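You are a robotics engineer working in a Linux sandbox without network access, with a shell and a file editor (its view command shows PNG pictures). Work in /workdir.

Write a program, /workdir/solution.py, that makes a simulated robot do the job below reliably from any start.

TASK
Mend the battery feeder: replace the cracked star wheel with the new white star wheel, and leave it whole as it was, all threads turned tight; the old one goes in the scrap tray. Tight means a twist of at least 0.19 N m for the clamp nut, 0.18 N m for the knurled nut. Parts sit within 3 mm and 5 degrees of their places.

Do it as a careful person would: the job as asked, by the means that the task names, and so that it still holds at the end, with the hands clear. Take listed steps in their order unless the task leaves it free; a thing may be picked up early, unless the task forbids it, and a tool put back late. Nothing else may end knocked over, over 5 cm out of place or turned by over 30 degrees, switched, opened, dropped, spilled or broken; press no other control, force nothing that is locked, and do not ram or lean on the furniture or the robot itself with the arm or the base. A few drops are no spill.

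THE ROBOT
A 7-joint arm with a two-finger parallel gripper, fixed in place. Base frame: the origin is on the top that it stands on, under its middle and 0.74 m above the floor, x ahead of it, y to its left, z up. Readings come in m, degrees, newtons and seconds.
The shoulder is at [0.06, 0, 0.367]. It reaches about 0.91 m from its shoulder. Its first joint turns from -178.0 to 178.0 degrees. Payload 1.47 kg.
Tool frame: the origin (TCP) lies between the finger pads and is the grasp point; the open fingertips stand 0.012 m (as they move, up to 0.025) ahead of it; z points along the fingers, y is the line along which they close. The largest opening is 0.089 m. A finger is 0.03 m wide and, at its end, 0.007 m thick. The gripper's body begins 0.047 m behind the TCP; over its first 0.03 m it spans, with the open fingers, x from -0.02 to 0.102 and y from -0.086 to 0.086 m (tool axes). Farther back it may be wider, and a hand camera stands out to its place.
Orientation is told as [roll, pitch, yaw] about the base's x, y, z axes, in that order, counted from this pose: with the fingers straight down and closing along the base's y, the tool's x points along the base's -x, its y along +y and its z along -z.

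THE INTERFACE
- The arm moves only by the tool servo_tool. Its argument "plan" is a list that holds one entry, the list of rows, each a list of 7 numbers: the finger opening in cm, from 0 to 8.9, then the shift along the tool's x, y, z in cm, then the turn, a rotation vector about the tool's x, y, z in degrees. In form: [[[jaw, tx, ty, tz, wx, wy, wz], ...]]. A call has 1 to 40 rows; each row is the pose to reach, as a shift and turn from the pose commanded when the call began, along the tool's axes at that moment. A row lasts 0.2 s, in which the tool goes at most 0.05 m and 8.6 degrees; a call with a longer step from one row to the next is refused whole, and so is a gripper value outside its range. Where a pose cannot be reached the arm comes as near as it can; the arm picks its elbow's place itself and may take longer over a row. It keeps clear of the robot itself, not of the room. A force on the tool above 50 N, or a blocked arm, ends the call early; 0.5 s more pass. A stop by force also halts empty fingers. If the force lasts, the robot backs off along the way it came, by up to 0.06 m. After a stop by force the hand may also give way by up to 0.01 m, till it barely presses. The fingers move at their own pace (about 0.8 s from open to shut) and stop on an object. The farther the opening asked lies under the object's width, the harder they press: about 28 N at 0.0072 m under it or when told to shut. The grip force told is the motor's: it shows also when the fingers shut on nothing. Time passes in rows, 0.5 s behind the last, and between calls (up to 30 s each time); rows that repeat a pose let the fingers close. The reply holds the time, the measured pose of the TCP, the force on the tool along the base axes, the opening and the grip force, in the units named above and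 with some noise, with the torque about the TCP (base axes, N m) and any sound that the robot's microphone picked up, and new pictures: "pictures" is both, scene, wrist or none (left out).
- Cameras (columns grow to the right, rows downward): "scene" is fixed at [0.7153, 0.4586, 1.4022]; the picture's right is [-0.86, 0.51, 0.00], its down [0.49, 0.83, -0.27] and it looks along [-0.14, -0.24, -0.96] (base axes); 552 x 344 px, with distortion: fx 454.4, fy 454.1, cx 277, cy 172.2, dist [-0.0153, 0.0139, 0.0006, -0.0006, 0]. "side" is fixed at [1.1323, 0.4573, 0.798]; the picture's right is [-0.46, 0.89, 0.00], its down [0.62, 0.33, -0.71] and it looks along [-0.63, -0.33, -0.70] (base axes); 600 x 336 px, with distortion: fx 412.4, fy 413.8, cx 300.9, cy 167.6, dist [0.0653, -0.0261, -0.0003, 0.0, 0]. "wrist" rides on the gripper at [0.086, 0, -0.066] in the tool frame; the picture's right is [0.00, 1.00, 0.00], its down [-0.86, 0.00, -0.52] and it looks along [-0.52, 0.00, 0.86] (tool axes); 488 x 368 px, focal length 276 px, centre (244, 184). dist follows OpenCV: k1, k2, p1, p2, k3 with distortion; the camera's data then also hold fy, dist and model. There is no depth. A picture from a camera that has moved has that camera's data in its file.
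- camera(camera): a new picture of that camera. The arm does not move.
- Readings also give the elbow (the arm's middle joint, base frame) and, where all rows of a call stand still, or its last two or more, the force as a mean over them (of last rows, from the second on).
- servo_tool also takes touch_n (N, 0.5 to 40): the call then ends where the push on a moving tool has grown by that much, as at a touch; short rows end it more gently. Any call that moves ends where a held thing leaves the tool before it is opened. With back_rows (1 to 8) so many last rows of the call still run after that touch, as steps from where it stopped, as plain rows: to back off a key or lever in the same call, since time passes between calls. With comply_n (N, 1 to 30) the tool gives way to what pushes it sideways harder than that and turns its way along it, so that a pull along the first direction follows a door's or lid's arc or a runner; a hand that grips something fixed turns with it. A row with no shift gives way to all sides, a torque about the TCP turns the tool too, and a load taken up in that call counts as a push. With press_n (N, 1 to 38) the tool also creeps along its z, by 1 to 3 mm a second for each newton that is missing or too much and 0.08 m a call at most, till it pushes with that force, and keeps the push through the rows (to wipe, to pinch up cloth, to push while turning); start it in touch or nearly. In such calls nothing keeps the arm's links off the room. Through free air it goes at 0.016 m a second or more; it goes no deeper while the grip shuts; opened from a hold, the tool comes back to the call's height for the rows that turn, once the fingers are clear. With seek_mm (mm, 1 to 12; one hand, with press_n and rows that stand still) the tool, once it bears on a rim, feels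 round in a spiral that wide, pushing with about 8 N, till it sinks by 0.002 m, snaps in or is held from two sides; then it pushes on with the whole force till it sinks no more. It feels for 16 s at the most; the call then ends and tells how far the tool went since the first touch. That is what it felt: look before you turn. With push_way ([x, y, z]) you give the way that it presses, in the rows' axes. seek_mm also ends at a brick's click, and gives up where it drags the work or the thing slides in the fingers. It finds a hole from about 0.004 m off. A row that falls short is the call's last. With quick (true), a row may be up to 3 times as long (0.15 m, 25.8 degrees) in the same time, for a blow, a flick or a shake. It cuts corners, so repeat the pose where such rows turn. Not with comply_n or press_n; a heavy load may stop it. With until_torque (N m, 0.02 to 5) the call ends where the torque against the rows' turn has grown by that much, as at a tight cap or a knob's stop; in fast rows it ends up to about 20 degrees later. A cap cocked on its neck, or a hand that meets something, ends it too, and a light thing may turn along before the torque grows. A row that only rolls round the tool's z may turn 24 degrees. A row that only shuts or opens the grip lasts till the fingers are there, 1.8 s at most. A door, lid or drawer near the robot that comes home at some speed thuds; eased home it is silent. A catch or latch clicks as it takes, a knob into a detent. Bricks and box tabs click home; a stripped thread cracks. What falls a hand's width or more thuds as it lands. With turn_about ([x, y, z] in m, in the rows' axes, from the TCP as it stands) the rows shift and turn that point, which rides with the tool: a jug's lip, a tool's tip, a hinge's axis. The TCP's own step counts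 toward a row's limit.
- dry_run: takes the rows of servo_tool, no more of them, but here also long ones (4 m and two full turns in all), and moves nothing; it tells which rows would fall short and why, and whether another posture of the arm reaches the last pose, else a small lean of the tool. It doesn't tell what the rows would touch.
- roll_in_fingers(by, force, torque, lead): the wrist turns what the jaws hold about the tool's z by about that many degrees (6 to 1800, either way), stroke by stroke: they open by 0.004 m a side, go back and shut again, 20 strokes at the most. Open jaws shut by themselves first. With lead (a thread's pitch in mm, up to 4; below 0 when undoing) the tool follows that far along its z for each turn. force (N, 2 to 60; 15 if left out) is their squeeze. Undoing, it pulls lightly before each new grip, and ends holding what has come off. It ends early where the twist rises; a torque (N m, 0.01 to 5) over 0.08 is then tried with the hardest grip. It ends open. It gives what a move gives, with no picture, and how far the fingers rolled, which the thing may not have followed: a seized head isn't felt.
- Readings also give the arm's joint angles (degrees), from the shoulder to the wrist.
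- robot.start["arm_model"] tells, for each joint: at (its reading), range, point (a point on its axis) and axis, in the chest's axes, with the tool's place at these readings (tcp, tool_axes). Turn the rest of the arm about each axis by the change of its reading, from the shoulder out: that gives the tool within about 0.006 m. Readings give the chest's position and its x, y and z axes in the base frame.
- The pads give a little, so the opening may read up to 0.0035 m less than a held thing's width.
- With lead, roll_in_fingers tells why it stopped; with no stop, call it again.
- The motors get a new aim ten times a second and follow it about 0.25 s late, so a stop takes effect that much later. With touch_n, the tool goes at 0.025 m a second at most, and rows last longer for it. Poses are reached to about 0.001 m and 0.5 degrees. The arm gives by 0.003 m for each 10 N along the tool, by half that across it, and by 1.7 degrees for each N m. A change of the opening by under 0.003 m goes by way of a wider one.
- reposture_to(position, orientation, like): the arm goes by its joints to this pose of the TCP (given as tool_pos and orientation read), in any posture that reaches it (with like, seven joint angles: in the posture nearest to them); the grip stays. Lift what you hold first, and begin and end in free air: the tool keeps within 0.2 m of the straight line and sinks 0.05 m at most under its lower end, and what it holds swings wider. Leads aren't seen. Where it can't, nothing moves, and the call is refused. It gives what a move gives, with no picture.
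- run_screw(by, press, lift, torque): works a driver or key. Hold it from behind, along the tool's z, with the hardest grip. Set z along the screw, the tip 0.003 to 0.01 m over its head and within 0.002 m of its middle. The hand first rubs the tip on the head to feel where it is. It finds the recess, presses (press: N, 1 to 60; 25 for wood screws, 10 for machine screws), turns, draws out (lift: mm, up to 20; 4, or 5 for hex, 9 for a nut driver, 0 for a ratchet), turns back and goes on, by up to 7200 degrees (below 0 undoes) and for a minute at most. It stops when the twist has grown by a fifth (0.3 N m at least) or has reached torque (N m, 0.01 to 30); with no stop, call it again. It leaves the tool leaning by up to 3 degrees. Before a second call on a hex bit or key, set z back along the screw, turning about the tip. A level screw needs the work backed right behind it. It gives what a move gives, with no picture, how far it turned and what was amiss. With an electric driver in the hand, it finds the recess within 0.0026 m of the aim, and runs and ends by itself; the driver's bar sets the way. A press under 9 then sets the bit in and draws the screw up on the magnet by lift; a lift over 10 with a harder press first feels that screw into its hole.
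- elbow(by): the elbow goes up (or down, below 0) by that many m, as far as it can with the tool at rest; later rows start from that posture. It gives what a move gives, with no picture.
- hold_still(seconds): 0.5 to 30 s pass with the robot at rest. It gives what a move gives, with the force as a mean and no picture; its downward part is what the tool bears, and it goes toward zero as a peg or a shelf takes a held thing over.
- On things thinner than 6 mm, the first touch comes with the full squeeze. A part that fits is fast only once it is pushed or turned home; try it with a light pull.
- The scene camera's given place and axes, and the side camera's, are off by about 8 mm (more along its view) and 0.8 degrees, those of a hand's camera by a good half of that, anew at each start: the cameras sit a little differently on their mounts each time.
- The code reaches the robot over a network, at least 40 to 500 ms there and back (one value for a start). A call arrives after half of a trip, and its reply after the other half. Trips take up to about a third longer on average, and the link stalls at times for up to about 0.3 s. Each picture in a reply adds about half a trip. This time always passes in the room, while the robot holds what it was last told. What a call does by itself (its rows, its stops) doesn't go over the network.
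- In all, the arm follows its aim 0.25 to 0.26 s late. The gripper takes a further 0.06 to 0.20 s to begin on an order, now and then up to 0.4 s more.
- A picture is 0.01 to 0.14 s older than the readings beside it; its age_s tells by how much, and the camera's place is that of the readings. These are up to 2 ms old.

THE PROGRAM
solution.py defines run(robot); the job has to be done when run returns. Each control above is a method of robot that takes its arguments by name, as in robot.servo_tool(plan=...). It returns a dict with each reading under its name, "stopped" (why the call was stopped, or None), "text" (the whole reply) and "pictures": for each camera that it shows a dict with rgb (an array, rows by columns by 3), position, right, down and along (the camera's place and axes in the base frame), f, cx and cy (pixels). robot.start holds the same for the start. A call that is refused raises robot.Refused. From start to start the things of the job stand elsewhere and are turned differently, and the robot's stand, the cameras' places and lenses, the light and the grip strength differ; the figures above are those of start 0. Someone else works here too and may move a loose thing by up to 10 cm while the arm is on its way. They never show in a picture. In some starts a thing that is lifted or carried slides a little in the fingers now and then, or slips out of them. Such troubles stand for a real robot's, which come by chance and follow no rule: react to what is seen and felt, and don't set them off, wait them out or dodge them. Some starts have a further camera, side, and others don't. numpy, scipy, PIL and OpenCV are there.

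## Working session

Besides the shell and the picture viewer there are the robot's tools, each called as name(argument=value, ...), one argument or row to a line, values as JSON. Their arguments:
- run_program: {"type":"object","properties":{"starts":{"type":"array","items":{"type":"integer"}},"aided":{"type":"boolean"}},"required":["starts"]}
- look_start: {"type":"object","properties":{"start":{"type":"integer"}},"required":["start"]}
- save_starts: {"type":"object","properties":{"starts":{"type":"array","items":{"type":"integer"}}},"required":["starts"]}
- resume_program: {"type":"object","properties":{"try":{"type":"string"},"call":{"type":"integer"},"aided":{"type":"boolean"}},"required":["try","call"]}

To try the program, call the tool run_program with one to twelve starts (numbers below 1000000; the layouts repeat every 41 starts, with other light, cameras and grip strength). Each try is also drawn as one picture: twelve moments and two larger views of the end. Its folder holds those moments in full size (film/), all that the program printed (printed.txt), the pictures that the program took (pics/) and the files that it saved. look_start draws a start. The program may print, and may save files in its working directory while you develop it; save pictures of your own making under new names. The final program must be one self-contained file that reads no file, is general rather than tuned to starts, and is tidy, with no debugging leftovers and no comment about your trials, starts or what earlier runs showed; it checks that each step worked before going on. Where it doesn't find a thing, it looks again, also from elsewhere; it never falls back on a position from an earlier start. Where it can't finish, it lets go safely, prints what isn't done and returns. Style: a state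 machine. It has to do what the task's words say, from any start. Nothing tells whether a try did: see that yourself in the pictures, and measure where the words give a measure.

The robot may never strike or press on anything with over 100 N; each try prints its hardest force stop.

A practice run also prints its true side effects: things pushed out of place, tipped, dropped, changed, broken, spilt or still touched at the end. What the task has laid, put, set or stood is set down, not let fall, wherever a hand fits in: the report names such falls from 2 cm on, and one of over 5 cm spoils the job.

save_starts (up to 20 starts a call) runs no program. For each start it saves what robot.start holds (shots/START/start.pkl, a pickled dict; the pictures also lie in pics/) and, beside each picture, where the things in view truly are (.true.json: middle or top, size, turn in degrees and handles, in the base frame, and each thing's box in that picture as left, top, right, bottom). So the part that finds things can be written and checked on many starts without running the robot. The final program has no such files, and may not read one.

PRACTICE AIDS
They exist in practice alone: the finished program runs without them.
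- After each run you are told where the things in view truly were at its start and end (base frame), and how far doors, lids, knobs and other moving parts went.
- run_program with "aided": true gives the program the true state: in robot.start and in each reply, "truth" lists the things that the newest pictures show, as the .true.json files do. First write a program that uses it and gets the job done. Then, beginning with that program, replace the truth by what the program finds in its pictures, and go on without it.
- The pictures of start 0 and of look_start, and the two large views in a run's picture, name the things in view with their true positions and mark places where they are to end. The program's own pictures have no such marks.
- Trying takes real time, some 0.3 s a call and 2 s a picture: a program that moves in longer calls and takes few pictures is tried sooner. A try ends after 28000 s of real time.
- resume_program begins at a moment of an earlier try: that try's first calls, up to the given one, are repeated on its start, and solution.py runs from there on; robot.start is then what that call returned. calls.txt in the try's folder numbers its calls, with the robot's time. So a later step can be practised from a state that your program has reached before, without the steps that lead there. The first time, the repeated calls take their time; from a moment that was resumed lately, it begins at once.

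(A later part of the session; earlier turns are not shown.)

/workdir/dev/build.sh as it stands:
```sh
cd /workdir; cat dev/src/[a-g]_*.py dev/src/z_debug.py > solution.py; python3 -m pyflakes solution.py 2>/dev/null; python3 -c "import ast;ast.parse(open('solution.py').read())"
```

```bash
cd /workdir; cat dev/src/f_job.py dev/src/z_debug.py
```

```text
# ---------------------------------------------------------------- the job

class State(Enum):
    SURVEY = auto()
    CHOOSE = auto()
    SEARCH = auto()
    UNSCREW = auto()
    PICK_UP = auto()
    PUT_DOWN = auto()
    FIT = auto()
    SCREW_ON = auto()
    TIGHTEN = auto()
    INSPECT = auto()
    RECOVER = auto()
    GIVE_UP = auto()
    DONE = auto()


class Job:
    """One method for each state; each returns the next state or raises Trouble."""
    STROKE = 150        # the last joint swings this far either way while turning a nut
    TIGHT = 0.29        # N m, with a margin over what the job asks
    MOST_TROUBLES = 8   # with any one part

    def __init__(self, robot):
        self.robot, self.arm = robot, Arm(robot)
        self.bench = None
        self.part = None
        self.in_hand = None
        self.lost = set()
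        self.scrapped = False
        self.troubles = Counter()

    def run(self):
        state = State.SURVEY
        while state is not State.DONE:
            try:
                state = getattr(self, state.name.lower())()
            except (Trouble, self.robot.Refused) as trouble:
                print(f"{state.name.lower()}: {trouble}")
                self.troubles[self.part] += 1
                if state is State.GIVE_UP:
                    return
                state = State.RECOVER if self.troubles[self.part] <= self.MOST_TROUBLES else State.GIVE_UP

    # ------------------------------------------------------------ moving

    def check(self):
        """Make sure that the last move ran to its end and that a held part is still there."""
        if self.in_hand is not None and not self.holding():
            raise Trouble(f"the {self.part.name} has left the fingers")
        if self.arm.stopped:
            raise Trouble(f"the arm was stopped: {self.arm.stopped}")

    def holding(self):
        return self.arm.width > 5 * MM and self.arm.reading["finger_force"] > 5

    def rise(self, by, step=0.04):
        self.arm.move(shifted(self.arm.tool, by * UP), step)
        self.check()

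    def travel(self, goal, opening=None):
        """Go up, across and down to a pose, clear of all that stands on the table."""
        arm = self.arm
        points = hand_points(max(arm.width, opening or 0))
        if self.in_hand is not None:
            rim = self.part.shape[0].points
            points = np.vstack([points, apply(self.in_hand, np.c_[rim, np.zeros(len(rim))]), self.in_hand[:3, 3]])
        height = self.bench.headroom([arm.tool] + arm.route(goal), points)
        if arm.tool[2, 3] < height - 4 * MM:
            self.rise(height - arm.tool[2, 3])
        if opening is not None:
            arm.jaw = opening
        drop = max(0.0, height - goal[2, 3])
        arm.follow(arm.route(shifted(goal, drop * UP)))
        self.check()
        if drop > 2 * MM:
            arm.move(goal, 0.025)
            self.check()

    def settle(self, goal):
        """Take out what is left of the arm's error at this pose."""
        for _ in range(3):
            error = inverse(self.arm.tool) @ goal
            if np.linalg.norm(error[:3, 3]) < 0.45 * MM and np.linalg.norm(turn_of(error)) < 0.5:
                return
            self.arm.move(goal)
            self.check()

    def reach_down(self, goal):
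        """Bring the open fingers down round a part, feeling for anything in the way."""
        self.arm.move(shifted(goal, 0.026 * UP), 0.02)
        self.check()
        self.arm.move(shifted(goal, 0.004 * UP), 0.005, touch_n=6)
        self.check()
        self.settle(goal)

    def foot(self):
        """The height of the held part's foot."""
        return (self.arm.tool @ self.in_hand)[2, 3]

    def feel_down(self, z, force):
        """Lower the held part till it touches something or its foot is at z."""
        self.arm.move(shifted(self.arm.tool, (z - self.foot()) * UP), 0.003, touch_n=force)
        if not self.holding():
            self.check()

    def easiest(self, places, in_hand, maps, wrist=None):
        """Of these poses of the part, the one that suits the hand best, and its effort."""
        def effort(place):
            tool = place @ inverse(in_hand)
            turn = wrist_angle(tool) - (wrist_angle(self.arm.tool) if wrist is None else wrist)
            return self.bench.effort(tool, self.part.opening, maps) + abs(turn) / (400 if wrist is None else 10)
        return min(((place, effort(place)) for place in places), key=lambda option: option[1])

    # ------------------------------------------------------------ gripping

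    def close_on(self, place):
        """Shut the fingers on the part at this pose."""
        part = self.part
        self.arm.set_jaw(0.0)
        if abs(self.arm.width - part.span) > 4 * MM or not self.holding():
            self.arm.set_jaw(part.opening)
            raise Trouble(f"the fingers did not get the {part.name}")
        self.in_hand = inverse(self.arm.tool) @ place
        self.in_hand[1, 3] = 0.0

    def let_go(self):
        self.bench.places[self.part] = self.arm.tool @ self.in_hand
        self.in_hand = None
        self.arm.set_jaw(self.part.opening)

    def look_at_held(self):
        """Measure how the part lies in the fingers. Returns the view, or None if it cannot tell."""
        view = self.arm.look()
        self.check()
        seen = self.bench.held(view, self.part, self.in_hand)
        if seen is None:
            return None
        self.in_hand = seen
        return view

    def destinations(self, kind):
        """The poses that the part may be given on its seat, in the tray or on the table."""
        part, bench = self.part, self.bench
        if kind == "seat":
            place, step = bench.feeder @ part.seat, 10 if part.pitch or not part.period else part.period
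        elif kind == "tray":
            place, step = shifted(bench.places[TRAY], 4 * MM * UP), 15
        else:
            place, step = bench.spots.get(part), 180 if part is BAR else 15
            if place is None:
                place = bench.choose_spot(part)
        return [place @ upright(0, 0, 0, yaw) for yaw in range(0, 360, step)]

    def plan_grip(self):
        """The grip that serves both where the part is and where it goes."""
        part, bench = self.part, self.bench
        place, maps = bench.places[part], bench.maps(part)
        tilts = (8,) if part is BAR else (0, 12, 22, 32)
        yaws = range(0, 360, 180 if part is BAR else 15)
        for self.target in dict.fromkeys((self.target, "table")):
            places, options = self.destinations(self.target), []
            for tilt, yaw in product(tilts, yaws):
                if tilt and part.pitch and self.target == "seat":
                    continue
                grip = part.grip(yaw, tilt)
                effort = self.easiest([place], inverse(grip), maps)[1] + tilt / 12
                options.append((effort, tilt, yaw))
            best, least = None, np.inf
            for effort, tilt, yaw in sorted(options):
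                if effort < least:
                    effort += self.easiest(places, inverse(part.grip(yaw, tilt)), maps)[1]
                    best, least = min((best, least), (part.grip(yaw, tilt), effort), key=lambda option: option[1])
            if best is not None:
                return best
        raise Trouble(f"the hand has no room to grip the {part.name}")

    # ------------------------------------------------------------ looking

    def rough_feeder(self):
        """The feeder's rough pose, from any camera; the arm moves aside if it hides the bar."""
        arm = self.arm
        pictures = self.robot.start["pictures"]
        names = sorted(pictures, key=lambda name: name == "wrist")
        for swing in (None, 0, 50, -50, 90, -90):
            if swing is not None:
                x, y = apply(upright(*SHOULDER[:2], 0, swing), (0.4, 0, 0))[:2]
                arm.follow(arm.route(hand_at(x, y, 0.42, 120)))
                self.check()
                pictures = {name: self.robot.camera(camera=name)["pictures"][name] for name in names}
            for name in names:
                feeder = yellow_bar(View(pictures[name]))
                if feeder is not None:
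                    return feeder
        raise Trouble("the feeder is not to be seen")

    def circle(self, centre, z, aside):
        """Views of a place from four sides; aside sets the hand off so that it shifts as it turns."""
        arm, views = self.arm, []
        across = upright(0, 0, 0, azimuth(centre))[:2, 1]
        for wrist in sorted((-135, -45, 45, 135), reverse=arm.reading["joint angles"][6] > 0):
            x, y = centre - np.sign(wrist) * aside * across
            goal = hand_at(x, y, z, wrist)
            if views:
                arm.roll(wrist - wrist_angle(arm.tool))
            if not views or gap(goal, arm.tool) > 0.01:
                arm.follow(arm.route(goal))
            self.check()
            views.append(arm.look())
        return views

    def vantages(self, centre):
        """Poses from which the hand camera overlooks a place, the handiest first."""
        maps, poses = self.bench.maps(), []
        for wrist, z in product((-150, -90, -30, 30, 90, 150), (0.24, 0.33)):
            place = centre + 0.07 * hand_at(*centre, z, wrist)[:2, 0] - SHOULDER[:2]
            reach = np.linalg.norm(place)
            tool = hand_at(*(SHOULDER[:2] + place * np.clip(reach, 0.25, 0.62) / reach), z, wrist)
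            sight = apply(inverse(tool), (*centre, 0)) - (0.086, 0, -0.066)
            off = np.hypot(np.degrees(np.arctan2(-sight[0], sight[2])) - 25,
                           np.degrees(np.arctan2(sight[1], np.hypot(sight[0], sight[2]))))
            if self.bench.effort(tool, WIDEST, maps) < 2 and all(wrist != other[1] for other in poses):
                poses.append((off + abs(wrist - wrist_angle(self.arm.tool)) / 15, wrist, tool))
        return [tool for _, _, tool in sorted(poses, key=lambda option: option[0])]

    def find(self, thing):
        """Look for a thing round its last place, from several sides, then all over the table."""
        bench = self.bench
        last = bench.places.get(thing, bench.feeder)[:2, 3]
        around = [bench.to_base(np.array(place)) for place in ((0.25, 0), (-0.25, 0), (0, -0.1), (0, 0.15))]
        for centre, looks in [(last, 3)] + [(place, 2) for place in around]:
            for tool in self.vantages(centre)[:looks]:
                self.travel(tool, WIDEST)
                place = bench.spot(self.arm.look(), thing, centre, 0.25)
                if place is not None:
                    bench.note(thing, place)
                    return
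        raise Trouble(f"the {thing.name} is not to be seen")

    # ------------------------------------------------------------ states

    def survey(self):
        """Find the feeder, calibrate the hand camera on it and map the table."""
        arm = self.arm
        self.rise(max(0.0, 0.34 - arm.tool[2, 3]))
        rough = self.rough_feeder()
        high = self.circle(rough[:2, 3], 0.33, 0.07)
        sightings = [trace for trace in (sight_feeder(view, rough, 0.06) for view in high) if trace]
        if len(sightings) < 2:
            raise Trouble("the hand camera does not make the feeder out")
        arm.mount, feeder, _ = calibrate(sightings, rough)
        arm.move(hand_at(*feeder[:2, 3], 0.33, wrist_angle(arm.tool)))
        views = high + self.circle(feeder[:2, 3], 0.2, 0.0)
        for view in views:
            view.set_mount(arm.mount)
        sightings = [trace for trace in (sight_feeder(view, feeder, 0) for view in views) if trace]
        arm.mount, feeder, miss = calibrate(sightings, feeder)
        if len(sightings) < 6 or miss > 0.7:
            raise Trouble("the views of the feeder do not agree")
        for view in views:
            view.set_mount(arm.mount)
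        bench = Bench(feeder, high)
        for thing in (TRAY, WHITE):
            seen = (bench.spot(view, thing, feeder[:2, 3], 0.45) for view in high)
            place = next((place for place in seen if place is not None), None)
            if place is None:
                self.lost.add(thing)
            else:
                bench.note(thing, place)
        bench.map_fixtures()
        for part in (BAR, BLUE, DISC, KNOB, SPACER, RIGHT_NUT, LEFT_NUT):
            bench.choose_spot(part)
        self.bench = bench
        return State.CHOOSE

    def choose(self):
        """Pick the next step from where the parts are."""
        bench = self.bench
        if self.lost:
            return State.SEARCH
        if not self.scrapped:
            self.part = next(part for part in TAKE_OFF if part in bench.fitted or part is CRACKED)
            self.target = "tray" if self.part is CRACKED else "table"
            if self.part is CRACKED:
                self.find(TRAY)
            return State.UNSCREW if self.part.pitch else State.PICK_UP
        self.part = next((part for part in PUT_ON if part not in bench.fitted), None)
        self.target = "seat"
        return State.INSPECT if self.part is None else State.PICK_UP

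    def search(self):
        thing = next(iter(self.lost))
        self.find(thing)
        self.lost.remove(thing)
        return State.CHOOSE

    def unscrew(self):
        """Turn a nut off its stud, stroke by stroke, till a light pull lifts it."""
        part, arm, bench = self.part, self.arm, self.bench
        seat = bench.feeder @ part.seat
        z = (seat @ part.grip(0))[2, 3]
        self.travel(hand_at(*seat[:2, 3], z + 0.05, self.STROKE), part.opening)
        view = arm.look()
        place = bench.seated(view, part)
        if place is None:
            raise Trouble(f"the {part.name} is not on its seat")
        seat = bench.feeder_in(view) @ part.seat
        self.reach_down(hand_at(*seat[:2, 3], z, self.STROKE))
        in_hand = inverse(arm.tool) @ seat
        in_hand[:2, 3] = 0.0
        swing = 2 * self.STROKE
        for stroke in range(14):
            arm.jaw = 0.0
            arm.roll(-swing, -part.pitch * swing / 360, wait=1)
            self.check()
            if abs(arm.width - part.span) > 4 * MM:
                raise Trouble(f"the fingers did not get the {part.name}")
            if stroke >= 4 and not self.resists_pull():
                self.in_hand = in_hand
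                bench.fitted.remove(part)
                del bench.places[part]
                self.rise(0.012, 0.006)
                return State.PUT_DOWN
            arm.jaw = part.span + 10 * MM
            arm.roll(swing, wait=1)
            self.check()
        raise Trouble(f"the {part.name} does not come off")

    def resists_pull(self, slack=0.0):
        """Pull lightly on the gripped nut; if its thread holds it, go back."""
        arm, pull = self.arm, 4.4 * MM
        arm.send([(0, 0, -pull - slack, 0, 0, 0)] * 4)
        holds = arm.reading.get("mean force", arm.reading["contact_force"])[2] < -3
        if holds:
            arm.send([(0, 0, pull, 0, 0, 0)])
        return holds

    def pick_up(self):
        """Look at the part from right above it, grip it and lift it clear."""
        part, arm, bench = self.part, self.arm, self.bench
        for _ in range(4):
            grip, before = self.plan_grip(), bench.places[part]
            self.travel(shifted(before @ grip, 0.06 * UP), part.opening)
            view = arm.look()
            if part in bench.fitted:
                place = bench.seated(view, part)
            else:
                place = bench.spot(view, part, before[:2, 3], 0.13, before[2, 3])
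            if place is None:
                self.lost.add(part)
                raise Trouble(f"the {part.name} is not where it was")
            if part in bench.fitted:
                place = upright(*place[:2, 3], part.seat[2, 3], yaw_of(place))
            bench.note(part, place)
            place = bench.places[part]
            if part.pitch or not part.period:
                grip = upright(0, 0, 0, yaw_of(before) - yaw_of(place)) @ grip
            if gap(place, before) < 8 * MM and abs(wrap(hand_yaw(place @ grip) - hand_yaw(arm.tool))) < 8:
                break
        else:
            raise Trouble(f"the {part.name} does not stay put")
        self.reach_down(place @ grip)
        self.close_on(place)
        del bench.places[part]
        if part in bench.fitted:
            bench.fitted.remove(part)
            self.rise(part.stud_top - self.foot() + 4 * MM, 0.008)
        else:
            self.rise(0.02, 0.01)
        return State.FIT if self.target == "seat" else State.PUT_DOWN

    def put_down(self):
        """Set the held part down, in the tray or at its spot on the table."""
        part, arm, bench = self.part, self.arm, self.bench
        place, effort = self.easiest(self.destinations(self.target), self.in_hand, bench.maps())
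        if not np.isfinite(effort):
            self.target = "table"
            bench.choose_spot(part)
            raise Trouble(f"the hand has no room to set the {part.name} down")
        self.travel(shifted(place @ inverse(self.in_hand), 0.045 * UP))
        yaw = hand_yaw(arm.tool)
        self.look_at_held()
        place = place @ upright(0, 0, 0, yaw - hand_yaw(place @ inverse(self.in_hand)))
        arm.move(shifted(place @ inverse(self.in_hand), 0.038 * UP))
        self.check()
        self.feel_down(place[2, 3] - 6 * MM, 3.5)
        if self.foot() > place[2, 3] + 5 * MM:
            self.rise(0.03, 0.01)
            bench.block(place, part.radius)
            self.target = "table"
            bench.choose_spot(part)
            raise Trouble(f"something is in the way of the {part.name}")
        self.let_go()
        bench.places[part] = upright(*bench.places[part][:2, 3], place[2, 3], yaw_of(bench.places[part]))
        self.rise(0.06, 0.02)
        seen = bench.spot(arm.look(), part, place[:2, 3], 0.03, place[2, 3])
        if seen is None:
            self.lost.add(part)
            raise Trouble(f"the {part.name} is not where it was set down")
        bench.note(part, seen)
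        self.scrapped |= self.target == "tray"
        return State.CHOOSE

    def fit(self):
        """Line the held part up over its stud and lower it."""
        part, arm, bench = self.part, self.arm, self.bench
        places = self.destinations("seat")
        seat, effort = self.easiest(places, self.in_hand, bench.maps(), -self.STROKE if part.pitch else None)
        lift = (part.stud_top - seat[2, 3]) * UP
        self.travel(shifted(seat @ inverse(self.in_hand), lift + 0.012 * UP))
        view = self.look_at_held()
        if view is None or not self.fit_to_use():
            self.target = "table"
            return State.PUT_DOWN
        seat = bench.feeder_in(view, [(part.shape, view.tool @ self.in_hand)]) @ inverse(bench.feeder) @ seat
        if part.pitch or not part.period:
            seat = seat @ upright(0, 0, 0, hand_yaw(arm.tool) - hand_yaw(seat @ inverse(self.in_hand)))
        home = seat @ inverse(self.in_hand)
        arm.move(shifted(home, lift + 7 * MM * UP), 0.004)
        self.check()
        self.settle(shifted(home, lift + 3 * MM * UP))
        self.stud = seat[:2, 3]
        if part.pitch:
            self.feel_down(seat[2, 3], 4)
            return State.SCREW_ON
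        self.feel_down(seat[2, 3] - 4 * MM, 9)
        for _ in range(3):
            if self.foot() < seat[2, 3] + 1.5 * MM:
                break
            arm.rest(3, press_n=8, seek_mm=3, push_way=(-arm.tool[2, :3]).tolist())
            self.feel_down(seat[2, 3] - 4 * MM, 9)
        if self.foot() > seat[2, 3] + 1.5 * MM:
            raise Trouble(f"the {part.name} does not go on")
        self.let_go()
        return self.confirm_seated()

    def fit_to_use(self):
        """Whether the held part lies well enough in the fingers to be fitted as it is."""
        lean = 180 - lean_of(self.in_hand)
        if self.part.pitch:
            return lean < 2.5 and np.linalg.norm(self.in_hand[:2, 3]) < 2.5 * MM
        return True

    def confirm_seated(self):
        part, bench = self.part, self.bench
        bench.places[part] = bench.feeder @ part.seat
        self.rise(0.06, 0.02)
        if bench.seated(self.arm.look(), part) is None:
            self.lost.add(part)
            raise Trouble(f"the {part.name} does not show on its seat")
        bench.fitted.add(part)
        return State.CHOOSE

    def screw_on(self):
        """Start the nut on its thread, try that by a pull, and run it down."""
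        part, arm = self.part, self.arm
        swing, press = 2 * self.STROKE, 2 * MM
        lead = part.pitch * swing / 360
        arm.send([(0, 0, press, 0, 0, 0)])
        arm.roll(swing, lead, rate=8.2, until_torque=0.12, turn_about=self.in_hand[:3, 3].tolist())
        self.check()
        if not self.resists_pull(press):
            raise Trouble(f"the {part.name} has not caught its thread")
        depth = arm.tool[2, 3] - self.foot()
        self.let_go()
        self.settle(hand(*self.stud, arm.tool[2, 3], hand_yaw(arm.tool)))
        for _ in range(12):
            arm.jaw = part.span + 10 * MM
            arm.roll(-self.STROKE - arm.reading["joint angles"][6], wait=1)
            self.check()
            arm.jaw = 0.0
            arm.roll(swing, lead, wait=1, until_torque=0.1)
            if arm.stopped and arm.tool[2, 3] - depth < part.seat[2, 3] + 2 * MM:
                return State.TIGHTEN
        raise Trouble(f"the {part.name} does not come down to its seat")

    def tighten(self):
        """Turn on in small steps till the twist, read at rest, stays high enough."""
        part, arm = self.part, self.arm
        for _ in range(3):
            arm.set_jaw(part.span + 10 * MM)
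            arm.roll(-30 - arm.reading["joint angles"][6])
            idle = self.twist(3)
            arm.set_jaw(0.0)
            twist = 0.0
            while arm.reading["joint angles"][6] < 90:
                arm.roll(7 if twist < 0.07 else 3)
                twist = arm.reading["wrist_torque"][2] - idle
                if twist > self.TIGHT - 0.02 and self.twist(3) - idle > self.TIGHT:
                    arm.set_jaw(part.opening)
                    return self.confirm_seated()
        raise Trouble(f"the {part.name} does not come tight")

    def twist(self, readings):
        total = 0.0
        for _ in range(readings):
            self.arm.rest(1)
            total += self.arm.reading["wrist_torque"][2]
        return total / readings

    def inspect(self):
        self.rise(0.1)
        print("done")
        return State.DONE

    def recover(self):
        """Get the hand clear and go on from what it holds."""
        if self.in_hand is not None and not self.holding():
            self.bench.places[self.part] = self.arm.tool @ self.in_hand
            self.in_hand = None
            self.lost.add(self.part)
        return State.GIVE_UP

    def give_up(self):
        print("giving up")
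        for name in self.robot.start["pictures"]:
            self.robot.camera(camera=name)
        return State.DONE


def run(robot):
    Job(robot).run()


# ---- development recorder
import pickle as _pickle, traceback as _tb, builtins as _b
_T = open('trace.txt', 'w')
_N = [0, 0.0]
def _t(*a):
    _b.print(f'[{_N[0]} {_N[1]:.0f}s]', *a, file=_T); _T.flush()
def print(*a):
    _t('PRINT', *a); _b.print(f'[{_N[0]}]', *a)
def _fmt(P):
    return None if P is None else f"{np.round(P[:3,3]*1000,1).tolist()} y{yaw_of(P):.1f} l{lean_of(P):.1f}"
class _Recorder:
    def __init__(s, robot):
        s._r = robot; s.start = robot.start; s.Refused = robot.Refused; s._f = open('log.pkl', 'wb'); s._put('start', {}, robot.start)
    def _put(s, name, kw, r):
        r = dict(r); _N[1] = r.get('time', _N[1])
        r['pictures'] = {k: {**p, 'rgb': cv2.imencode('.png', np.asarray(p['rgb']))[1]} for k, p in (r.get('pictures') or {}).items()}
        _pickle.dump((name, kw, r), s._f); s._f.flush()
        if r.get('stopped'): _t('  stop:', r['stopped'][:60], r['tool_pos'], r['contact_force'], r['wrist_torque'][2])
    def __getattr__(s, name):
        f = getattr(s._r, name)
        def call(**kw):
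            r = f(**kw); _N[0] += 1; s._put(name, kw, r); return r
        return call
def _wrap(cls, name, show):
    f = getattr(cls, name)
    def g(self, *a, **k):
        r = f(self, *a, **k); _t('  ' + name, show(self, a, r)); return r
    setattr(cls, name, g)
_last = [0]
_fit = fit
def fit(*a, **k):
    r = _fit(*a, **k); _last[0] = max(_last[0], r[1]); return r
def _sup():
    s = _last[0]; _last[0] = 0; return f'sup {s:.2f}'
_wrap(Bench, 'spot', lambda s, a, r: f"{a[1].name} {_fmt(r)} {_sup()}")
_wrap(Bench, 'seated', lambda s, a, r: f"{a[1].name} {_fmt(None if r is None else inverse(s.feeder @ a[1].seat) @ r)} {_sup()}")
_wrap(Bench, 'held', lambda s, a, r: f"{a[1].name} {_fmt(None if r is None else inverse(a[2]) @ r)} in hand {_fmt(r)} {_sup()}")
_wrap(Bench, 'feeder_in', lambda s, a, r: f"{_fmt(inverse(s.feeder) @ r)} {_sup()}")
_wrap(Job, 'feel_down', lambda s, a, r: f"foot {s.foot()*1000:.1f} aim {a[0]*1000:.1f} F {s.arm.reading['contact_force']}")
_wrap(Job, 'twist', lambda s, a, r: f"{r:.3f} j7 {s.arm.reading['joint angles'][6]} w {s.arm.width}")
_wrap(Job, 'resists_pull', lambda s, a, r: f"{r}")
def _state(name):
    f = getattr(Job, name)
    def g(self):
        if name != 'choose': _t(name.upper(), self.part.name if self.part else '', getattr(self, 'target', ''))
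        try: _pickle.dump(self, open(f'job_{_N[0]}.pkl', 'wb')) if False else None
        except Exception: pass
        return f(self)
    setattr(Job, name, g)
for _s in State:
    if _s is not State.DONE: _state(_s.name.lower())
_run = run
def run(robot):
    try: _run(_Recorder(robot))
    except Exception:
        _t(_tb.format_exc()); raise
```

```bash
cd /workdir; sh dev/build.sh; cat dev/rec.py dev/showlog.py dev/mont.py; ls dev runs
```

```text
import pickle,cv2,numpy as np,glob,sys,os
def log(run):
    out=[]
    with open(f'/workdir/runs/{run}/log.pkl','rb') as f:
        while True:
            try: n,kw,r=pickle.load(f)
            except EOFError: return out
            for p in r['pictures'].values(): p['rgb']=cv2.imdecode(p['rgb'],-1)
            out.append((n,kw,r))
def runs(prefix): return sorted((os.path.basename(d) for d in glob.glob(f'/workdir/runs/{prefix}_start*')),key=lambda s:int(s.split('start')[1]))
def source(g,files='abcdef'):
    src=''.join(open(f).read() for f in sorted(glob.glob(f'/workdir/dev/src/[{files}]_*.py')))
    open('/tmp/src_all.py','w').write(src)
    exec(compile(src,'/tmp/src_all.py','exec'),g)
import sys,pickle,cv2,numpy as np
sys.path.insert(0,'dev')
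from mont import mont
def load(run):
    out=[]
    for e in pickle.load(open(f'runs/{run}/log.pkl','rb')):
        for k,p in e[1]['pictures'].items(): out.append((e[0],k,p,e))
    return out
if __name__=='__main__':
    L=load(sys.argv[1]); ims=[]
    for i,(n,k,p,e) in enumerate(L):
        print(i,n,k,np.round(p['position'],4),np.round(p['along'],3))
        if len(sys.argv)>4 and str(i) not in sys.argv[4:]: continue
        im=p['rgb'][...,::-1].copy(); cv2.putText(im,f'{i} {n}',(4,14),0,0.5,(0,255,0),1); ims.append(im)
    mont(ims,'v/m.png',int(sys.argv[2]),float(sys.argv[3]))
import sys,cv2,numpy as np
def mont(files,out,cols=2,scale=2.0):
    ims=[cv2.imread(f) if isinstance(f,str) else f for f in files]
    ims=[cv2.resize(i,None,fx=scale,fy=scale,interpolation=cv2.INTER_CUBIC) for i in ims]
    h=max(i.shape[0] for i in ims);w=max(i.shape[1] for i in ims)
    rows=(len(ims)+cols-1)//cols
    M=np.zeros((rows*h,cols*w,3),np.uint8)
    for k,i in enumerate(ims): M[k//cols*h:k//cols*h+i.shape[0],k%cols*w:k%cols*w+i.shape[1]]=i
    cv2.imwrite(out,M)
if __name__=='__main__':
    mont(sys.argv[4:],sys.argv[1],int(sys.argv[2]),float(sys.argv[3]))
dev:
base.py
build.sh
evalbench.py
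evalcal.py
evalmap.py
fit2.py
fit3.py
fit4.py
fitdims.py
geo.py
mont.py
rec.py
showlog.py
src

runs:
003_start0
004_start0
005_start0
006_start0
007_start0
008_start0
009_start0
010_start0
011_start0
012_start1
012_start3
012_start5
012_start8
013_start0
013_start11
013_start14
013_start18
013_start26
013_start3
013_start35
013_start4
013_start5
013_start9
```

run_program(
  starts=[0,1],
  aided=true,
)

```text
start 0: the program ran to its end; ended at 1306 s after 776 calls; force stops 0; side effects: feeder nut0 is still touched; picture: runs/014_start0/film.png
truly, at the start (base frame, m): star wheel middle [0.256, 0.161, 0.011], turned 179.0 degrees; star wheel middle [0.5, 0.13, 0.069], turned 180.0 degrees; clamp disc middle [0.5, 0.13, 0.085], turned 180.0 degrees; guard bar middle [0.5, 0.13, 0.12], turned 180.0 degrees; knurled nut middle [0.602, 0.13, 0.134], turned -180.0 degrees; knurled nut middle [0.398, 0.13, 0.134], turned 180.0 degrees; cracked star wheel middle [0.5, 0.13, 0.031], turned 180.0 degrees; scrap tray top [0.79, 0.05, 0.004], turned -180.0 degrees
truly, at the end (base frame, m): star wheel middle [0.5, 0.13, 0.031], turned 179.0 degrees; star wheel middle [0.5, 0.13, 0.069], turned 180.0 degrees; clamp disc middle [0.5, 0.13, 0.085], turned 171.0 degrees; guard bar middle [0.501, 0.13, 0.12], turned 180.0 degrees; clamp nut middle [0.5, 0.13, 0.102], turned -59.0 degrees; knurled nut middle [0.602, 0.13, 0.134], turned 98.0 degrees; knurled nut middle [0.326, 0.066, 0.01], turned -26.0 degrees; cracked star wheel middle [0.79, 0.049, 0.015], turned 105.0 degrees; scrap tray top [0.79, 0.05, 0.004], turned 180.0 degrees; scrap tray middle [0.79, 0.05, 0.018], turned 180.0 degrees; leaflet middle [0.504, -0.194, 0.133], turned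 168.0 degrees
[773] tighten: the left knurled nut does not come tight
[773] giving up

start 1: the program ran to its end; ended at 589 s after 286 calls; force stops 0; side effects: none; picture: runs/014_start1/film.png
truly, at the start (base frame, m): star wheel middle [0.369, 0.071, 0.011], turned 177.0 degrees; star wheel middle [0.55, 0.23, 0.069], turned 180.0 degrees; clamp disc middle [0.55, 0.23, 0.085], turned 180.0 degrees; guard bar middle [0.55, 0.23, 0.12], turned 180.0 degrees; clamp nut middle [0.55, 0.23, 0.102], turned 180.0 degrees; knurled nut middle [0.652, 0.23, 0.134], turned 180.0 degrees; knurled nut middle [0.448, 0.23, 0.134], turned 180.0 degrees; cracked star wheel middle [0.55, 0.23, 0.031], turned 180.0 degrees; scrap tray top [0.84, 0.15, 0.004], turned 180.0 degrees; leaflet middle [0.656, -0.123, 0.133], turned -178.0 degrees
truly, at the end (base frame, m): star wheel middle [0.55, 0.23, 0.031], turned 180.0 degrees; spacer ring middle [0.55, 0.229, 0.05], turned -176.0 degrees; star wheel middle [0.482, 0.071, 0.011], turned 165.0 degrees; clamp disc middle [0.664, 0.091, 0.005], turned 165.0 degrees; guard bar middle [0.55, 0.371, 0.005], turned 180.0 degrees; clamp nut middle [0.368, 0.291, 0.011], turned 61.0 degrees; knurled nut middle [0.656, 0.02, 0.01], turned -27.0 degrees; knurled nut middle [0.376, 0.364, 0.01], turned 1.0 degrees; cracked star wheel middle [0.841, 0.149, 0.015], turned 90.0 degrees; scrap tray top [0.84, 0.15, 0.004], turned 180.0 degrees; leaflet middle [0.656, -0.123, 0.133], turned -178.0 degrees; scrap tray middle [0.84, 0.15, 0.018], turned 180.0 degrees
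[283] pick_up: the fingers did not get the blue star wheel
[283] giving up
```

```bash
cd /workdir; cut -c1-170 runs/014_start0/trace.txt | head -230
```

```text
[0 0s] SURVEY  
[19 31s]   spot scrap tray [787.8, 53.0, 0.0] y0.2 l0.0 sup 0.93
[19 31s]   spot white star wheel None sup 0.25
[19 31s]   spot white star wheel [255.2, 160.8, 0.0] y-0.7 l0.0 sup 0.90
[19 31s] UNSCREW right knurled nut table
[22 52s]   seated right knurled nut [-0.1, -0.4, -0.3] y0.2 l0.0 sup 0.90
[22 52s]   feeder_in [-0.1, -0.2, 0.0] y0.0 l0.0 sup 0.92
[38 99s]   resists_pull True
[42 110s]   resists_pull True
[46 121s]   resists_pull True
[49 131s]   resists_pull False
[50 133s] PUT_DOWN right knurled nut table
[54 140s]   held right knurled nut [-0.4, -0.6, 0.5] y3.8 l3.2 in hand [-0.7, 0.0, 28.5] y47.0 l176.5 sup 0.70
[56 146s]   stop: stopped in row 15: the force on the tool changed by as much  [0.3255, 0.0644, 0.0283] [-0.3, 0.4, 0.8] -0.04
[56 146s]   feel_down foot -0.2 aim -6.0 F [-0.3, 0.4, 0.8]
[59 150s]   spot right knurled nut [325.8, 65.6, 0.0] y13.8 l0.0 sup 0.87
[59 150s] UNSCREW left knurled nut table
[63 161s]   seated left knurled nut [-0.1, -0.2, -0.6] y0.1 l0.0 sup 0.90
[63 161s]   feeder_in [0.0, 0.2, 0.0] y-0.0 l0.0 sup 0.92
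[79 209s]   resists_pull True
[83 219s]   resists_pull True
[87 230s]   resists_pull True
[90 240s]   resists_pull False
[91 242s] PUT_DOWN left knurled nut table
[95 249s]   held left knurled nut [-0.2, -0.5, 0.0] y-1.7 l0.1 in hand [-0.5, 0.2, 27.1] y45.2 l179.9 sup 0.65
[97 254s]   stop: stopped in row 15: the force on the tool changed by as much  [0.669, 0.2725, 0.0268] [-1.0, -0.5, 0.7] -0.02
[97 254s]   feel_down foot -0.3 aim -6.0 F [-1.0, -0.5, 0.7]
[100 259s]   spot left knurled nut [669.3, 272.8, 0.0] y18.4 l0.0 sup 0.90
[100 259s] PICK_UP guard bar table
[103 266s]   seated guard bar [0.2, 0.3, -0.1] y-0.0 l0.0 sup 0.88
[110 277s] PUT_DOWN guard bar table
[114 283s]   held guard bar [0.5, -0.2, -0.1] y0.0 l0.1 in hand [-2.4, -0.2, 26.2] y179.9 l171.5 sup 0.89
[116 288s]   stop: stopped in row 15: the force on the tool changed by as much  [0.4955, 0.2709, 0.0261] [1.2, 0.8, -0.7] 0.02
[116 288s]   feel_down foot -0.1 aim -6.0 F [1.2, 0.8, -0.7]
[119 292s]   spot guard bar [496.7, 271.5, 0.0] y0.1 l0.0 sup 0.92
[119 292s] UNSCREW clamp nut table
[122 300s]   seated clamp nut [-0.1, -0.1, 0.1] y0.1 l0.0 sup 0.88
[122 300s]   feeder_in [-0.2, -0.1, 0.0] y0.0 l0.0 sup 0.90
[136 345s]   resists_pull True
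[140 356s]   resists_pull True
[143 366s]   resists_pull False
[144 368s] PUT_DOWN clamp nut table
[147 374s]   held clamp nut [0.7, 0.7, -1.3] y2.1 l0.5 in hand [1.0, 0.0, 30.5] y44.3 l179.8 sup 0.95
[149 380s]   stop: stopped in row 15: the force on the tool changed by as much  [0.3588, -0.0, 0.0309] [0.9, -0.1, -0.6] 0.01
[149 380s]   feel_down foot 0.4 aim -6.0 F [0.9, -0.1, -0.6]
[152 384s]   spot clamp nut [359.0, 1.3, 0.0] y32.1 l0.0 sup 0.92
[152 384s] PICK_UP clamp disc table
[155 389s]   seated clamp disc [-0.2, 0.0, 0.5] y-0.0 l0.0 sup 0.93
[162 400s] PUT_DOWN clamp disc table
[166 406s]   held clamp disc [0.0, 0.3, 0.1] y-0.0 l0.1 in hand [-0.3, -0.0, 26.1] y-89.7 l179.8 sup 0.84
[168 412s]   stop: stopped in row 15: the force on the tool changed by as much  [0.4443, -0.0074, 0.0265] [-0.3, -0.2, 0.0] -0.01
[168 412s]   feel_down foot 0.4 aim -6.0 F [-0.3, -0.2, 0.0]
[171 416s]   spot clamp disc [444.1, -7.9, 0.0] y0.0 l0.0 sup 0.84
[171 416s] PICK_UP blue star wheel table
[174 421s]   seated blue star wheel [-0.1, 0.2, 0.2] y0.0 l0.0 sup 0.89
[181 432s] PUT_DOWN blue star wheel table
[185 439s]   held blue star wheel [0.3, 0.2, 0.2] y-0.2 l0.3 in hand [-0.8, -0.2, 34.7] y-104.8 l179.8 sup 0.87
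[187 444s]   stop: stopped in row 15: the force on the tool changed by as much  [0.5696, -0.0278, 0.0346] [-0.1, -0.6, 1.6] -0.05
[187 444s]   feel_down foot -0.1 aim -6.0 F [-0.1, -0.6, 1.6]
[190 449s]   spot blue star wheel [569.0, -27.4, 0.0] y59.6 l0.0 sup 0.83
[190 449s] PICK_UP spacer table
[194 455s]   seated spacer [-0.1, 0.2, 0.3] y0.0 l0.0 sup 0.90
[201 467s] PUT_DOWN spacer table
[205 474s]   held spacer [0.2, -0.3, 0.1] y0.0 l0.1 in hand [-0.5, -0.3, 26.8] y-120.4 l179.3 sup 0.84
[207 479s]   stop: stopped in row 17: the force on the tool changed by as much  [0.6885, 0.2008, 0.0273] [0.0, -0.8, -0.2] -0.01
[207 479s]   feel_down foot 0.5 aim -6.0 F [0.0, -0.8, -0.2]
[210 484s]   spot spacer [688.0, 200.7, 0.0] y-0.0 l0.0 sup 0.88
[213 490s]   spot scrap tray [789.2, 48.4, 0.0] y-0.1 l0.0 sup 0.62
[213 490s] PICK_UP cracked star wheel tray
[216 498s]   seated cracked star wheel [-0.0, 0.1, 0.5] y-0.0 l0.0 sup 0.84
[223 510s] PUT_DOWN cracked star wheel tray
[227 518s]   held cracked star wheel [0.1, 0.5, 0.5] y0.0 l0.3 in hand [-6.3, -0.1, 36.1] y-90.0 l167.6 sup 0.90
[229 524s]   stop: stopped in row 14: the force on the tool changed by as much  [0.7894, 0.0498, 0.0407] [-0.3, 0.3, -0.1] 0.01
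[229 524s]   feel_down foot 4.1 aim -2.0 F [-0.3, 0.3, -0.1]
[232 528s]   spot cracked star wheel [790.3, 49.5, 4.0] y14.7 l0.0 sup 0.86
[232 528s] PICK_UP white star wheel seat
[236 538s]   spot white star wheel [256.1, 161.3, 0.0] y-0.7 l0.0 sup 0.87
[243 549s] FIT white star wheel seat
[247 557s]   held white star wheel [0.0, 0.3, 0.3] y0.0 l0.2 in hand [0.5, -0.3, 33.5] y29.9 l179.5 sup 0.85
[247 557s]   feeder_in [-0.0, 0.1, 0.0] y-0.0 l0.0 sup 0.91
[253 570s]   stop: stopped in row 12: the force on the tool changed by as much  [0.5, 0.1298, 0.0538] [-2.0, -1.7, 0.0] 0.0
[253 570s]   feel_down foot 20.3 aim 16.0 F [-2.0, -1.7, 0.0]
[256 574s]   seated white star wheel [-0.6, -0.2, 0.7] y-0.5 l0.0 sup 0.88
[256 574s] PICK_UP spacer seat
[260 582s]   spot spacer [688.0, 200.2, 0.0] y-0.0 l0.0 sup 0.87
[265 590s] FIT spacer seat
[269 596s]   held spacer [0.4, 0.2, 0.1] y0.0 l0.2 in hand [0.3, 0.0, 27.3] y30.3 l179.8 sup 0.82
[269 596s]   feeder_in [0.0, 0.3, 0.0] y-0.0 l0.0 sup 0.80
[275 608s]   stop: stopped in row 5: the force on the tool changed by as much a [0.4993, 0.1299, 0.0696] [1.1, -0.1, 2.1] -0.02
[275 608s]   feel_down foot 42.3 aim 38.0 F [1.1, -0.1, 2.1]
[278 613s]   seated spacer [0.5, 0.0, 0.3] y0.0 l0.0 sup 0.88
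[278 613s] PICK_UP blue star wheel seat
[282 620s]   spot blue star wheel [568.8, -27.7, 0.0] y59.6 l0.0 sup 0.79
[289 631s] FIT blue star wheel seat
[293 637s]   held blue star wheel [-0.0, -0.6, -0.0] y-0.0 l0.1 in hand [-0.0, -0.5, 34.0] y-150.1 l179.7 sup 0.87
[293 637s]   feeder_in [0.0, 0.1, 0.0] y-0.0 l0.0 sup 0.93
[298 647s]   stop: stopped in row 18: the force on the tool changed by as much  [0.5001, 0.1299, 0.092] [-0.8, 0.2, 0.3] 0.01
[298 647s]   feel_down foot 58.0 aim 54.0 F [-0.8, 0.2, 0.3]
[301 652s]   seated blue star wheel [-0.3, 0.2, -0.0] y-0.4 l0.0 sup 0.89
[301 652s] PICK_UP clamp disc seat
[304 657s]   spot clamp disc [443.8, -8.0, 0.0] y-0.0 l0.0 sup 0.82
[311 668s] FIT clamp disc seat
[315 674s]   held clamp disc [0.3, 0.5, 0.0] y0.0 l0.0 in hand [0.4, -0.4, 25.0] y15.2 l179.9 sup 0.84
[315 674s]   feeder_in [0.1, 0.2, 0.0] y-0.0 l0.0 sup 0.84
[320 682s]   feel_down foot 80.0 aim 76.0 F [-1.3, -0.4, 6.3]
[323 687s]   seated clamp disc [-0.5, 0.6, 0.6] y-0.0 l0.0 sup 0.92
[323 687s] PICK_UP clamp nut seat
[326 692s]   spot clamp nut [358.6, 1.0, 0.0] y32.1 l0.0 sup 0.91
[333 703s] FIT clamp nut seat
[338 713s]   held clamp nut [-0.7, -0.6, 0.1] y60.2 l0.1 in hand [-0.5, 0.8, 28.4] y-75.3 l180.0 sup 0.92
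[338 713s]   feeder_in [-0.1, 0.1, 0.0] y0.0 l0.0 sup 0.88
[343 720s]   stop: stopped in row 3: the force on the tool changed by as much a [0.5001, 0.1298, 0.1264] [0.9, 1.7, -0.7] 0.0
[343 720s]   feel_down foot 98.0 aim 90.5 F [0.9, 1.7, -0.7]
[343 720s] SCREW_ON clamp nut seat
[347 732s]   resists_pull True
[361 782s]   stop: stopped in row 13: the torque grew by the amount asked; the  [0.5, 0.1295, 0.1204] [1.3, 0.7, 0.4] -0.21
[361 782s] TIGHTEN clamp nut seat
[366 788s]   twist -0.007 j7 -18.1 w 0.0463
[371 794s]   twist 0.250 j7 -12.3 w 0.0355
[375 798s]   twist 0.287 j7 -9.5 w 0.0355
[378 802s]   seated clamp nut [-0.1, 0.3, 0.2] y1.2 l0.0 sup 0.92
[378 802s] PICK_UP guard bar seat
[381 808s]   spot guard bar [496.5, 271.4, 0.0] y0.0 l0.0 sup 0.92
[388 819s] FIT guard bar seat
[392 825s]   held guard bar [0.4, -0.4, -0.1] y0.3 l0.0 in hand [-3.5, -0.4, 26.0] y-179.9 l171.8 sup 0.88
[392 825s]   feeder_in [-0.0, 0.1, 0.0] y0.0 l0.0 sup 0.95
[395 830s]   stop: stopped in row 6: the force on the tool changed by as much a [0.5015, 0.1297, 0.1576] [0.6, 0.3, -0.9] 0.01
[395 830s]   feel_down foot 131.4 aim 111.0 F [0.6, 0.3, -0.9]
[396 837s]   stop: stopped in row 3: it sank and bears again, or is held from t [0.4975, 0.1299, 0.14] [-0.7, 0.8, 1.3] -0.03
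[397 839s]   feel_down foot 113.9 aim 111.0 F [-3.4, -1.1, 6.0]
[400 844s]   seated guard bar [-0.0, 0.2, -0.4] y-0.2 l0.0 sup 0.88
[400 844s] PICK_UP left knurled nut seat
[403 849s]   spot left knurled nut [668.4, 273.0, 0.0] y-1.6 l0.0 sup 0.81
[410 860s] FIT left knurled nut seat
[415 871s]   held left knurled nut [-0.3, -0.3, -0.0] y19.9 l0.1 in hand [-0.2, 0.4, 27.7] y-64.9 l180.0 sup 0.84
[415 871s]   feeder_in [0.0, 0.3, 0.0] y-0.0 l0.0 sup 0.93
[419 876s]   stop: stopped in row 4: the force on the tool changed by as much a [0.6022, 0.1299, 0.1589] [0.1, -0.2, 0.8] -0.01
[419 876s]   feel_down foot 131.2 aim 125.0 F [0.1, -0.2, 0.8]
[419 876s] SCREW_ON left knurled nut seat
[423 888s]   resists_pull True
[438 946s]   stop: stopped in row 6: the torque grew by the amount asked; the c [0.6025, 0.1313, 0.1539] [1.1, 1.2, -0.1] -0.03
[438 946s] TIGHTEN left knurled nut seat
[443 952s]   twist 0.000 j7 -32.6 w 0.0387
[455 965s]   twist 0.123 j7 -7.1 w 0.0267
[459 969s]   twist 0.167 j7 -4.4 w 0.0267
[463 973s]   twist 0.117 j7 -1.8 w 0.0267
[467 978s]   twist 0.170 j7 1.0 w 0.0267
[471 983s]   twist 0.260 j7 3.7 w 0.0269
[475 987s]   twist 0.247 j7 6.6 w 0.0269
[479 991s]   twist 0.120 j7 9.4 w 0.0269
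[483 995s]   twist 0.140 j7 12.2 w 0.0277
[487 1000s]   twist 0.253 j7 14.8 w 0.0277
[491 1004s]   twist 0.100 j7 17.8 w 0.0277
[499 1012s]   twist 0.070 j7 31.4 w 0.0269
[503 1016s]   twist 0.187 j7 34.1 w 0.0269
[507 1020s]   twist 0.130 j7 36.7 w 0.0273
[511 1024s]   twist 0.203 j7 39.7 w 0.0273
[515 1029s]   twist 0.113 j7 42.4 w 0.0275
[519 1033s]   twist 0.143 j7 45.1 w 0.0275
[525 1039s]   twist 0.020 j7 53.4 w 0.0271
[531 1045s]   twist 0.090 j7 61.4 w 0.0267
[535 1050s]   twist 0.187 j7 64.1 w 0.0267
[539 1054s]   twist 0.180 j7 66.7 w 0.0272
[543 1058s]   twist 0.143 j7 69.5 w 0.0272
[547 1062s]   twist 0.107 j7 72.2 w 0.0276
[551 1067s]   twist 0.053 j7 75.2 w 0.0276
[555 1071s]   twist 0.043 j7 78.2 w 0.0276
[559 1076s]   twist 0.040 j7 80.7 w 0.0273
[566 1083s]   twist 0.237 j7 91.4 w 0.0268
[571 1089s]   twist 0.020 j7 -18.7 w 0.0385
[576 1095s]   twist 0.303 j7 -13.0 w 0.0274
[580 1099s]   twist 0.150 j7 -10.4 w 0.0279
[584 1103s]   twist 0.153 j7 -7.5 w 0.0279
[593 1113s]   twist 0.187 j7 9.1 w 0.0269
[597 1117s]   twist 0.210 j7 11.7 w 0.0269
[601 1121s]   twist 0.120 j7 14.5 w 0.0269
[605 1125s]   twist 0.147 j7 17.4 w 0.0269
[609 1129s]   twist 0.070 j7 19.6 w 0.0276
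[620 1141s]   twist 0.177 j7 42.0 w 0.0272
[624 1145s]   twist 0.213 j7 44.7 w 0.0272
[628 1149s]   twist 0.180 j7 47.4 w 0.0273
[633 1154s]   twist 0.037 j7 53.0 w 0.0273
[641 1162s]   twist 0.023 j7 66.4 w 0.0268
[645 1167s]   twist 0.203 j7 69.0 w 0.0268
[649 1171s]   twist 0.167 j7 71.8 w 0.0272
[653 1175s]   twist 0.160 j7 74.8 w 0.0272
[657 1179s]   twist 0.107 j7 77.4 w 0.0277
[667 1191s]   twist 0.017 j7 -19.3 w 0.0376
[672 1197s]   twist 0.247 j7 -13.4 w 0.0268
[676 1201s]   twist 0.140 j7 -10.5 w 0.0273
[680 1205s]   twist 0.207 j7 -7.7 w 0.0273
[684 1210s]   twist 0.123 j7 -4.8 w 0.0276
[694 1221s]   twist 0.153 j7 14.2 w 0.0268
[698 1225s]   twist 0.303 j7 17.0 w 0.0268
[702 1230s]   twist 0.113 j7 19.6 w 0.0274
[706 1234s]   twist 0.267 j7 22.4 w 0.0274
[710 1238s]   twist 0.223 j7 25.1 w 0.0277
[715 1244s]   twist 0.047 j7 30.6 w 0.0277
[723 1252s]   twist 0.110 j7 44.4 w 0.0268
[727 1256s]   twist 0.210 j7 46.9 w 0.0269
[731 1260s]   twist 0.140 j7 49.8 w 0.0269
[735 1265s]   twist 0.137 j7 52.4 w 0.0278
[739 1269s]   twist 0.157 j7 55.2 w 0.0278
[743 1273s]   twist 0.123 j7 57.9 w 0.0278
[751 1281s]   twist 0.087 j7 71.7 w 0.0267
[755 1285s]   twist 0.203 j7 74.4 w 0.0272
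[759 1290s]   twist 0.173 j7 76.7 w 0.0272
[763 1294s]   twist 0.163 j7 79.7 w 0.0276
[767 1298s]   twist 0.187 j7 82.6 w 0.0276
[771 1302s]   twist 0.143 j7 85.2 w 0.0276
[773 1304s] PRINT tighten: the left knurled nut does not come tight
[773 1304s] RECOVER left knurled nut seat
[773 1304s] GIVE_UP left knurled nut seat
[773 1304s] PRINT giving up
```

```bash
cd /workdir; tail -32 runs/014_start1/trace.txt | cut -c1-170
```

```text
[204 452s]   stop: stopped in row 15: the force on the tool changed by as much  [0.3501, 0.2192, 0.0271] [0.7, -0.7, 0.7] 0.01
[204 452s]   feel_down foot -0.2 aim -6.0 F [0.7, -0.7, 0.7]
[207 456s]   spot spacer [350.7, 219.0, 0.0] y-0.0 l0.0 sup 0.85
[210 461s]   spot scrap tray [839.7, 146.9, 0.0] y-0.1 l0.0 sup 0.68
[210 461s] PICK_UP cracked star wheel tray
[213 468s]   seated cracked star wheel [-0.0, -0.2, -0.1] y-0.0 l0.0 sup 0.87
[220 480s] PUT_DOWN cracked star wheel tray
[224 488s]   held cracked star wheel [0.3, -1.0, 0.2] y-0.0 l0.0 in hand [-9.5, -0.0, 36.5] y-75.6 l158.1 sup 0.90
[226 494s]   stop: stopped in row 16: the force on the tool changed by as much  [0.8365, 0.1479, 0.0417] [0.4, 0.3, 0.2] -0.01
[226 494s]   feel_down foot 4.3 aim -2.0 F [0.4, 0.3, 0.2]
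[229 498s]   spot cracked star wheel [841.2, 148.5, 4.0] y-0.1 l0.0 sup 0.93
[229 498s] PICK_UP white star wheel seat
[231 503s]   spot white star wheel [369.5, 70.5, 0.0] y86.4 l0.0 sup 0.85
[238 513s] FIT white star wheel seat
[242 519s]   held white star wheel [-0.0, -0.3, 0.2] y0.1 l0.2 in hand [0.3, 0.2, 34.0] y-59.8 l179.6 sup 0.84
[242 519s]   feeder_in [-0.1, -0.1, 0.0] y-0.0 l0.0 sup 0.90
[247 531s]   feel_down foot 20.1 aim 16.0 F [0.5, 0.4, 5.7]
[250 536s]   seated white star wheel [0.2, 0.1, 0.3] y-0.4 l0.0 sup 0.87
[250 536s] PICK_UP spacer seat
[254 542s]   spot spacer [351.0, 219.0, 0.0] y-0.0 l0.0 sup 0.87
[261 553s] FIT spacer seat
[265 559s]   held spacer [0.7, 0.6, 0.0] y-0.0 l0.1 in hand [-0.1, 0.0, 27.6] y45.1 l179.9 sup 0.84
[265 559s]   feeder_in [0.0, -0.1, 0.0] y-0.0 l0.0 sup 0.83
[271 570s]   stop: stopped in row 5: the force on the tool changed by as much a [0.551, 0.2299, 0.0696] [-1.4, 1.0, 0.3] -0.02
[271 570s]   feel_down foot 42.0 aim 38.0 F [-1.4, 1.0, 0.3]
[274 574s]   seated spacer [-0.1, 0.3, -0.5] y0.0 l0.0 sup 0.89
[274 574s] PICK_UP blue star wheel seat
[278 580s]   spot blue star wheel [548.5, 63.6, 0.0] y74.7 l0.0 sup 0.83
[283 588s] PRINT pick_up: the fingers did not get the blue star wheel
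[283 588s] RECOVER blue star wheel seat
[283 588s] GIVE_UP blue star wheel seat
[283 588s] PRINT giving up
```

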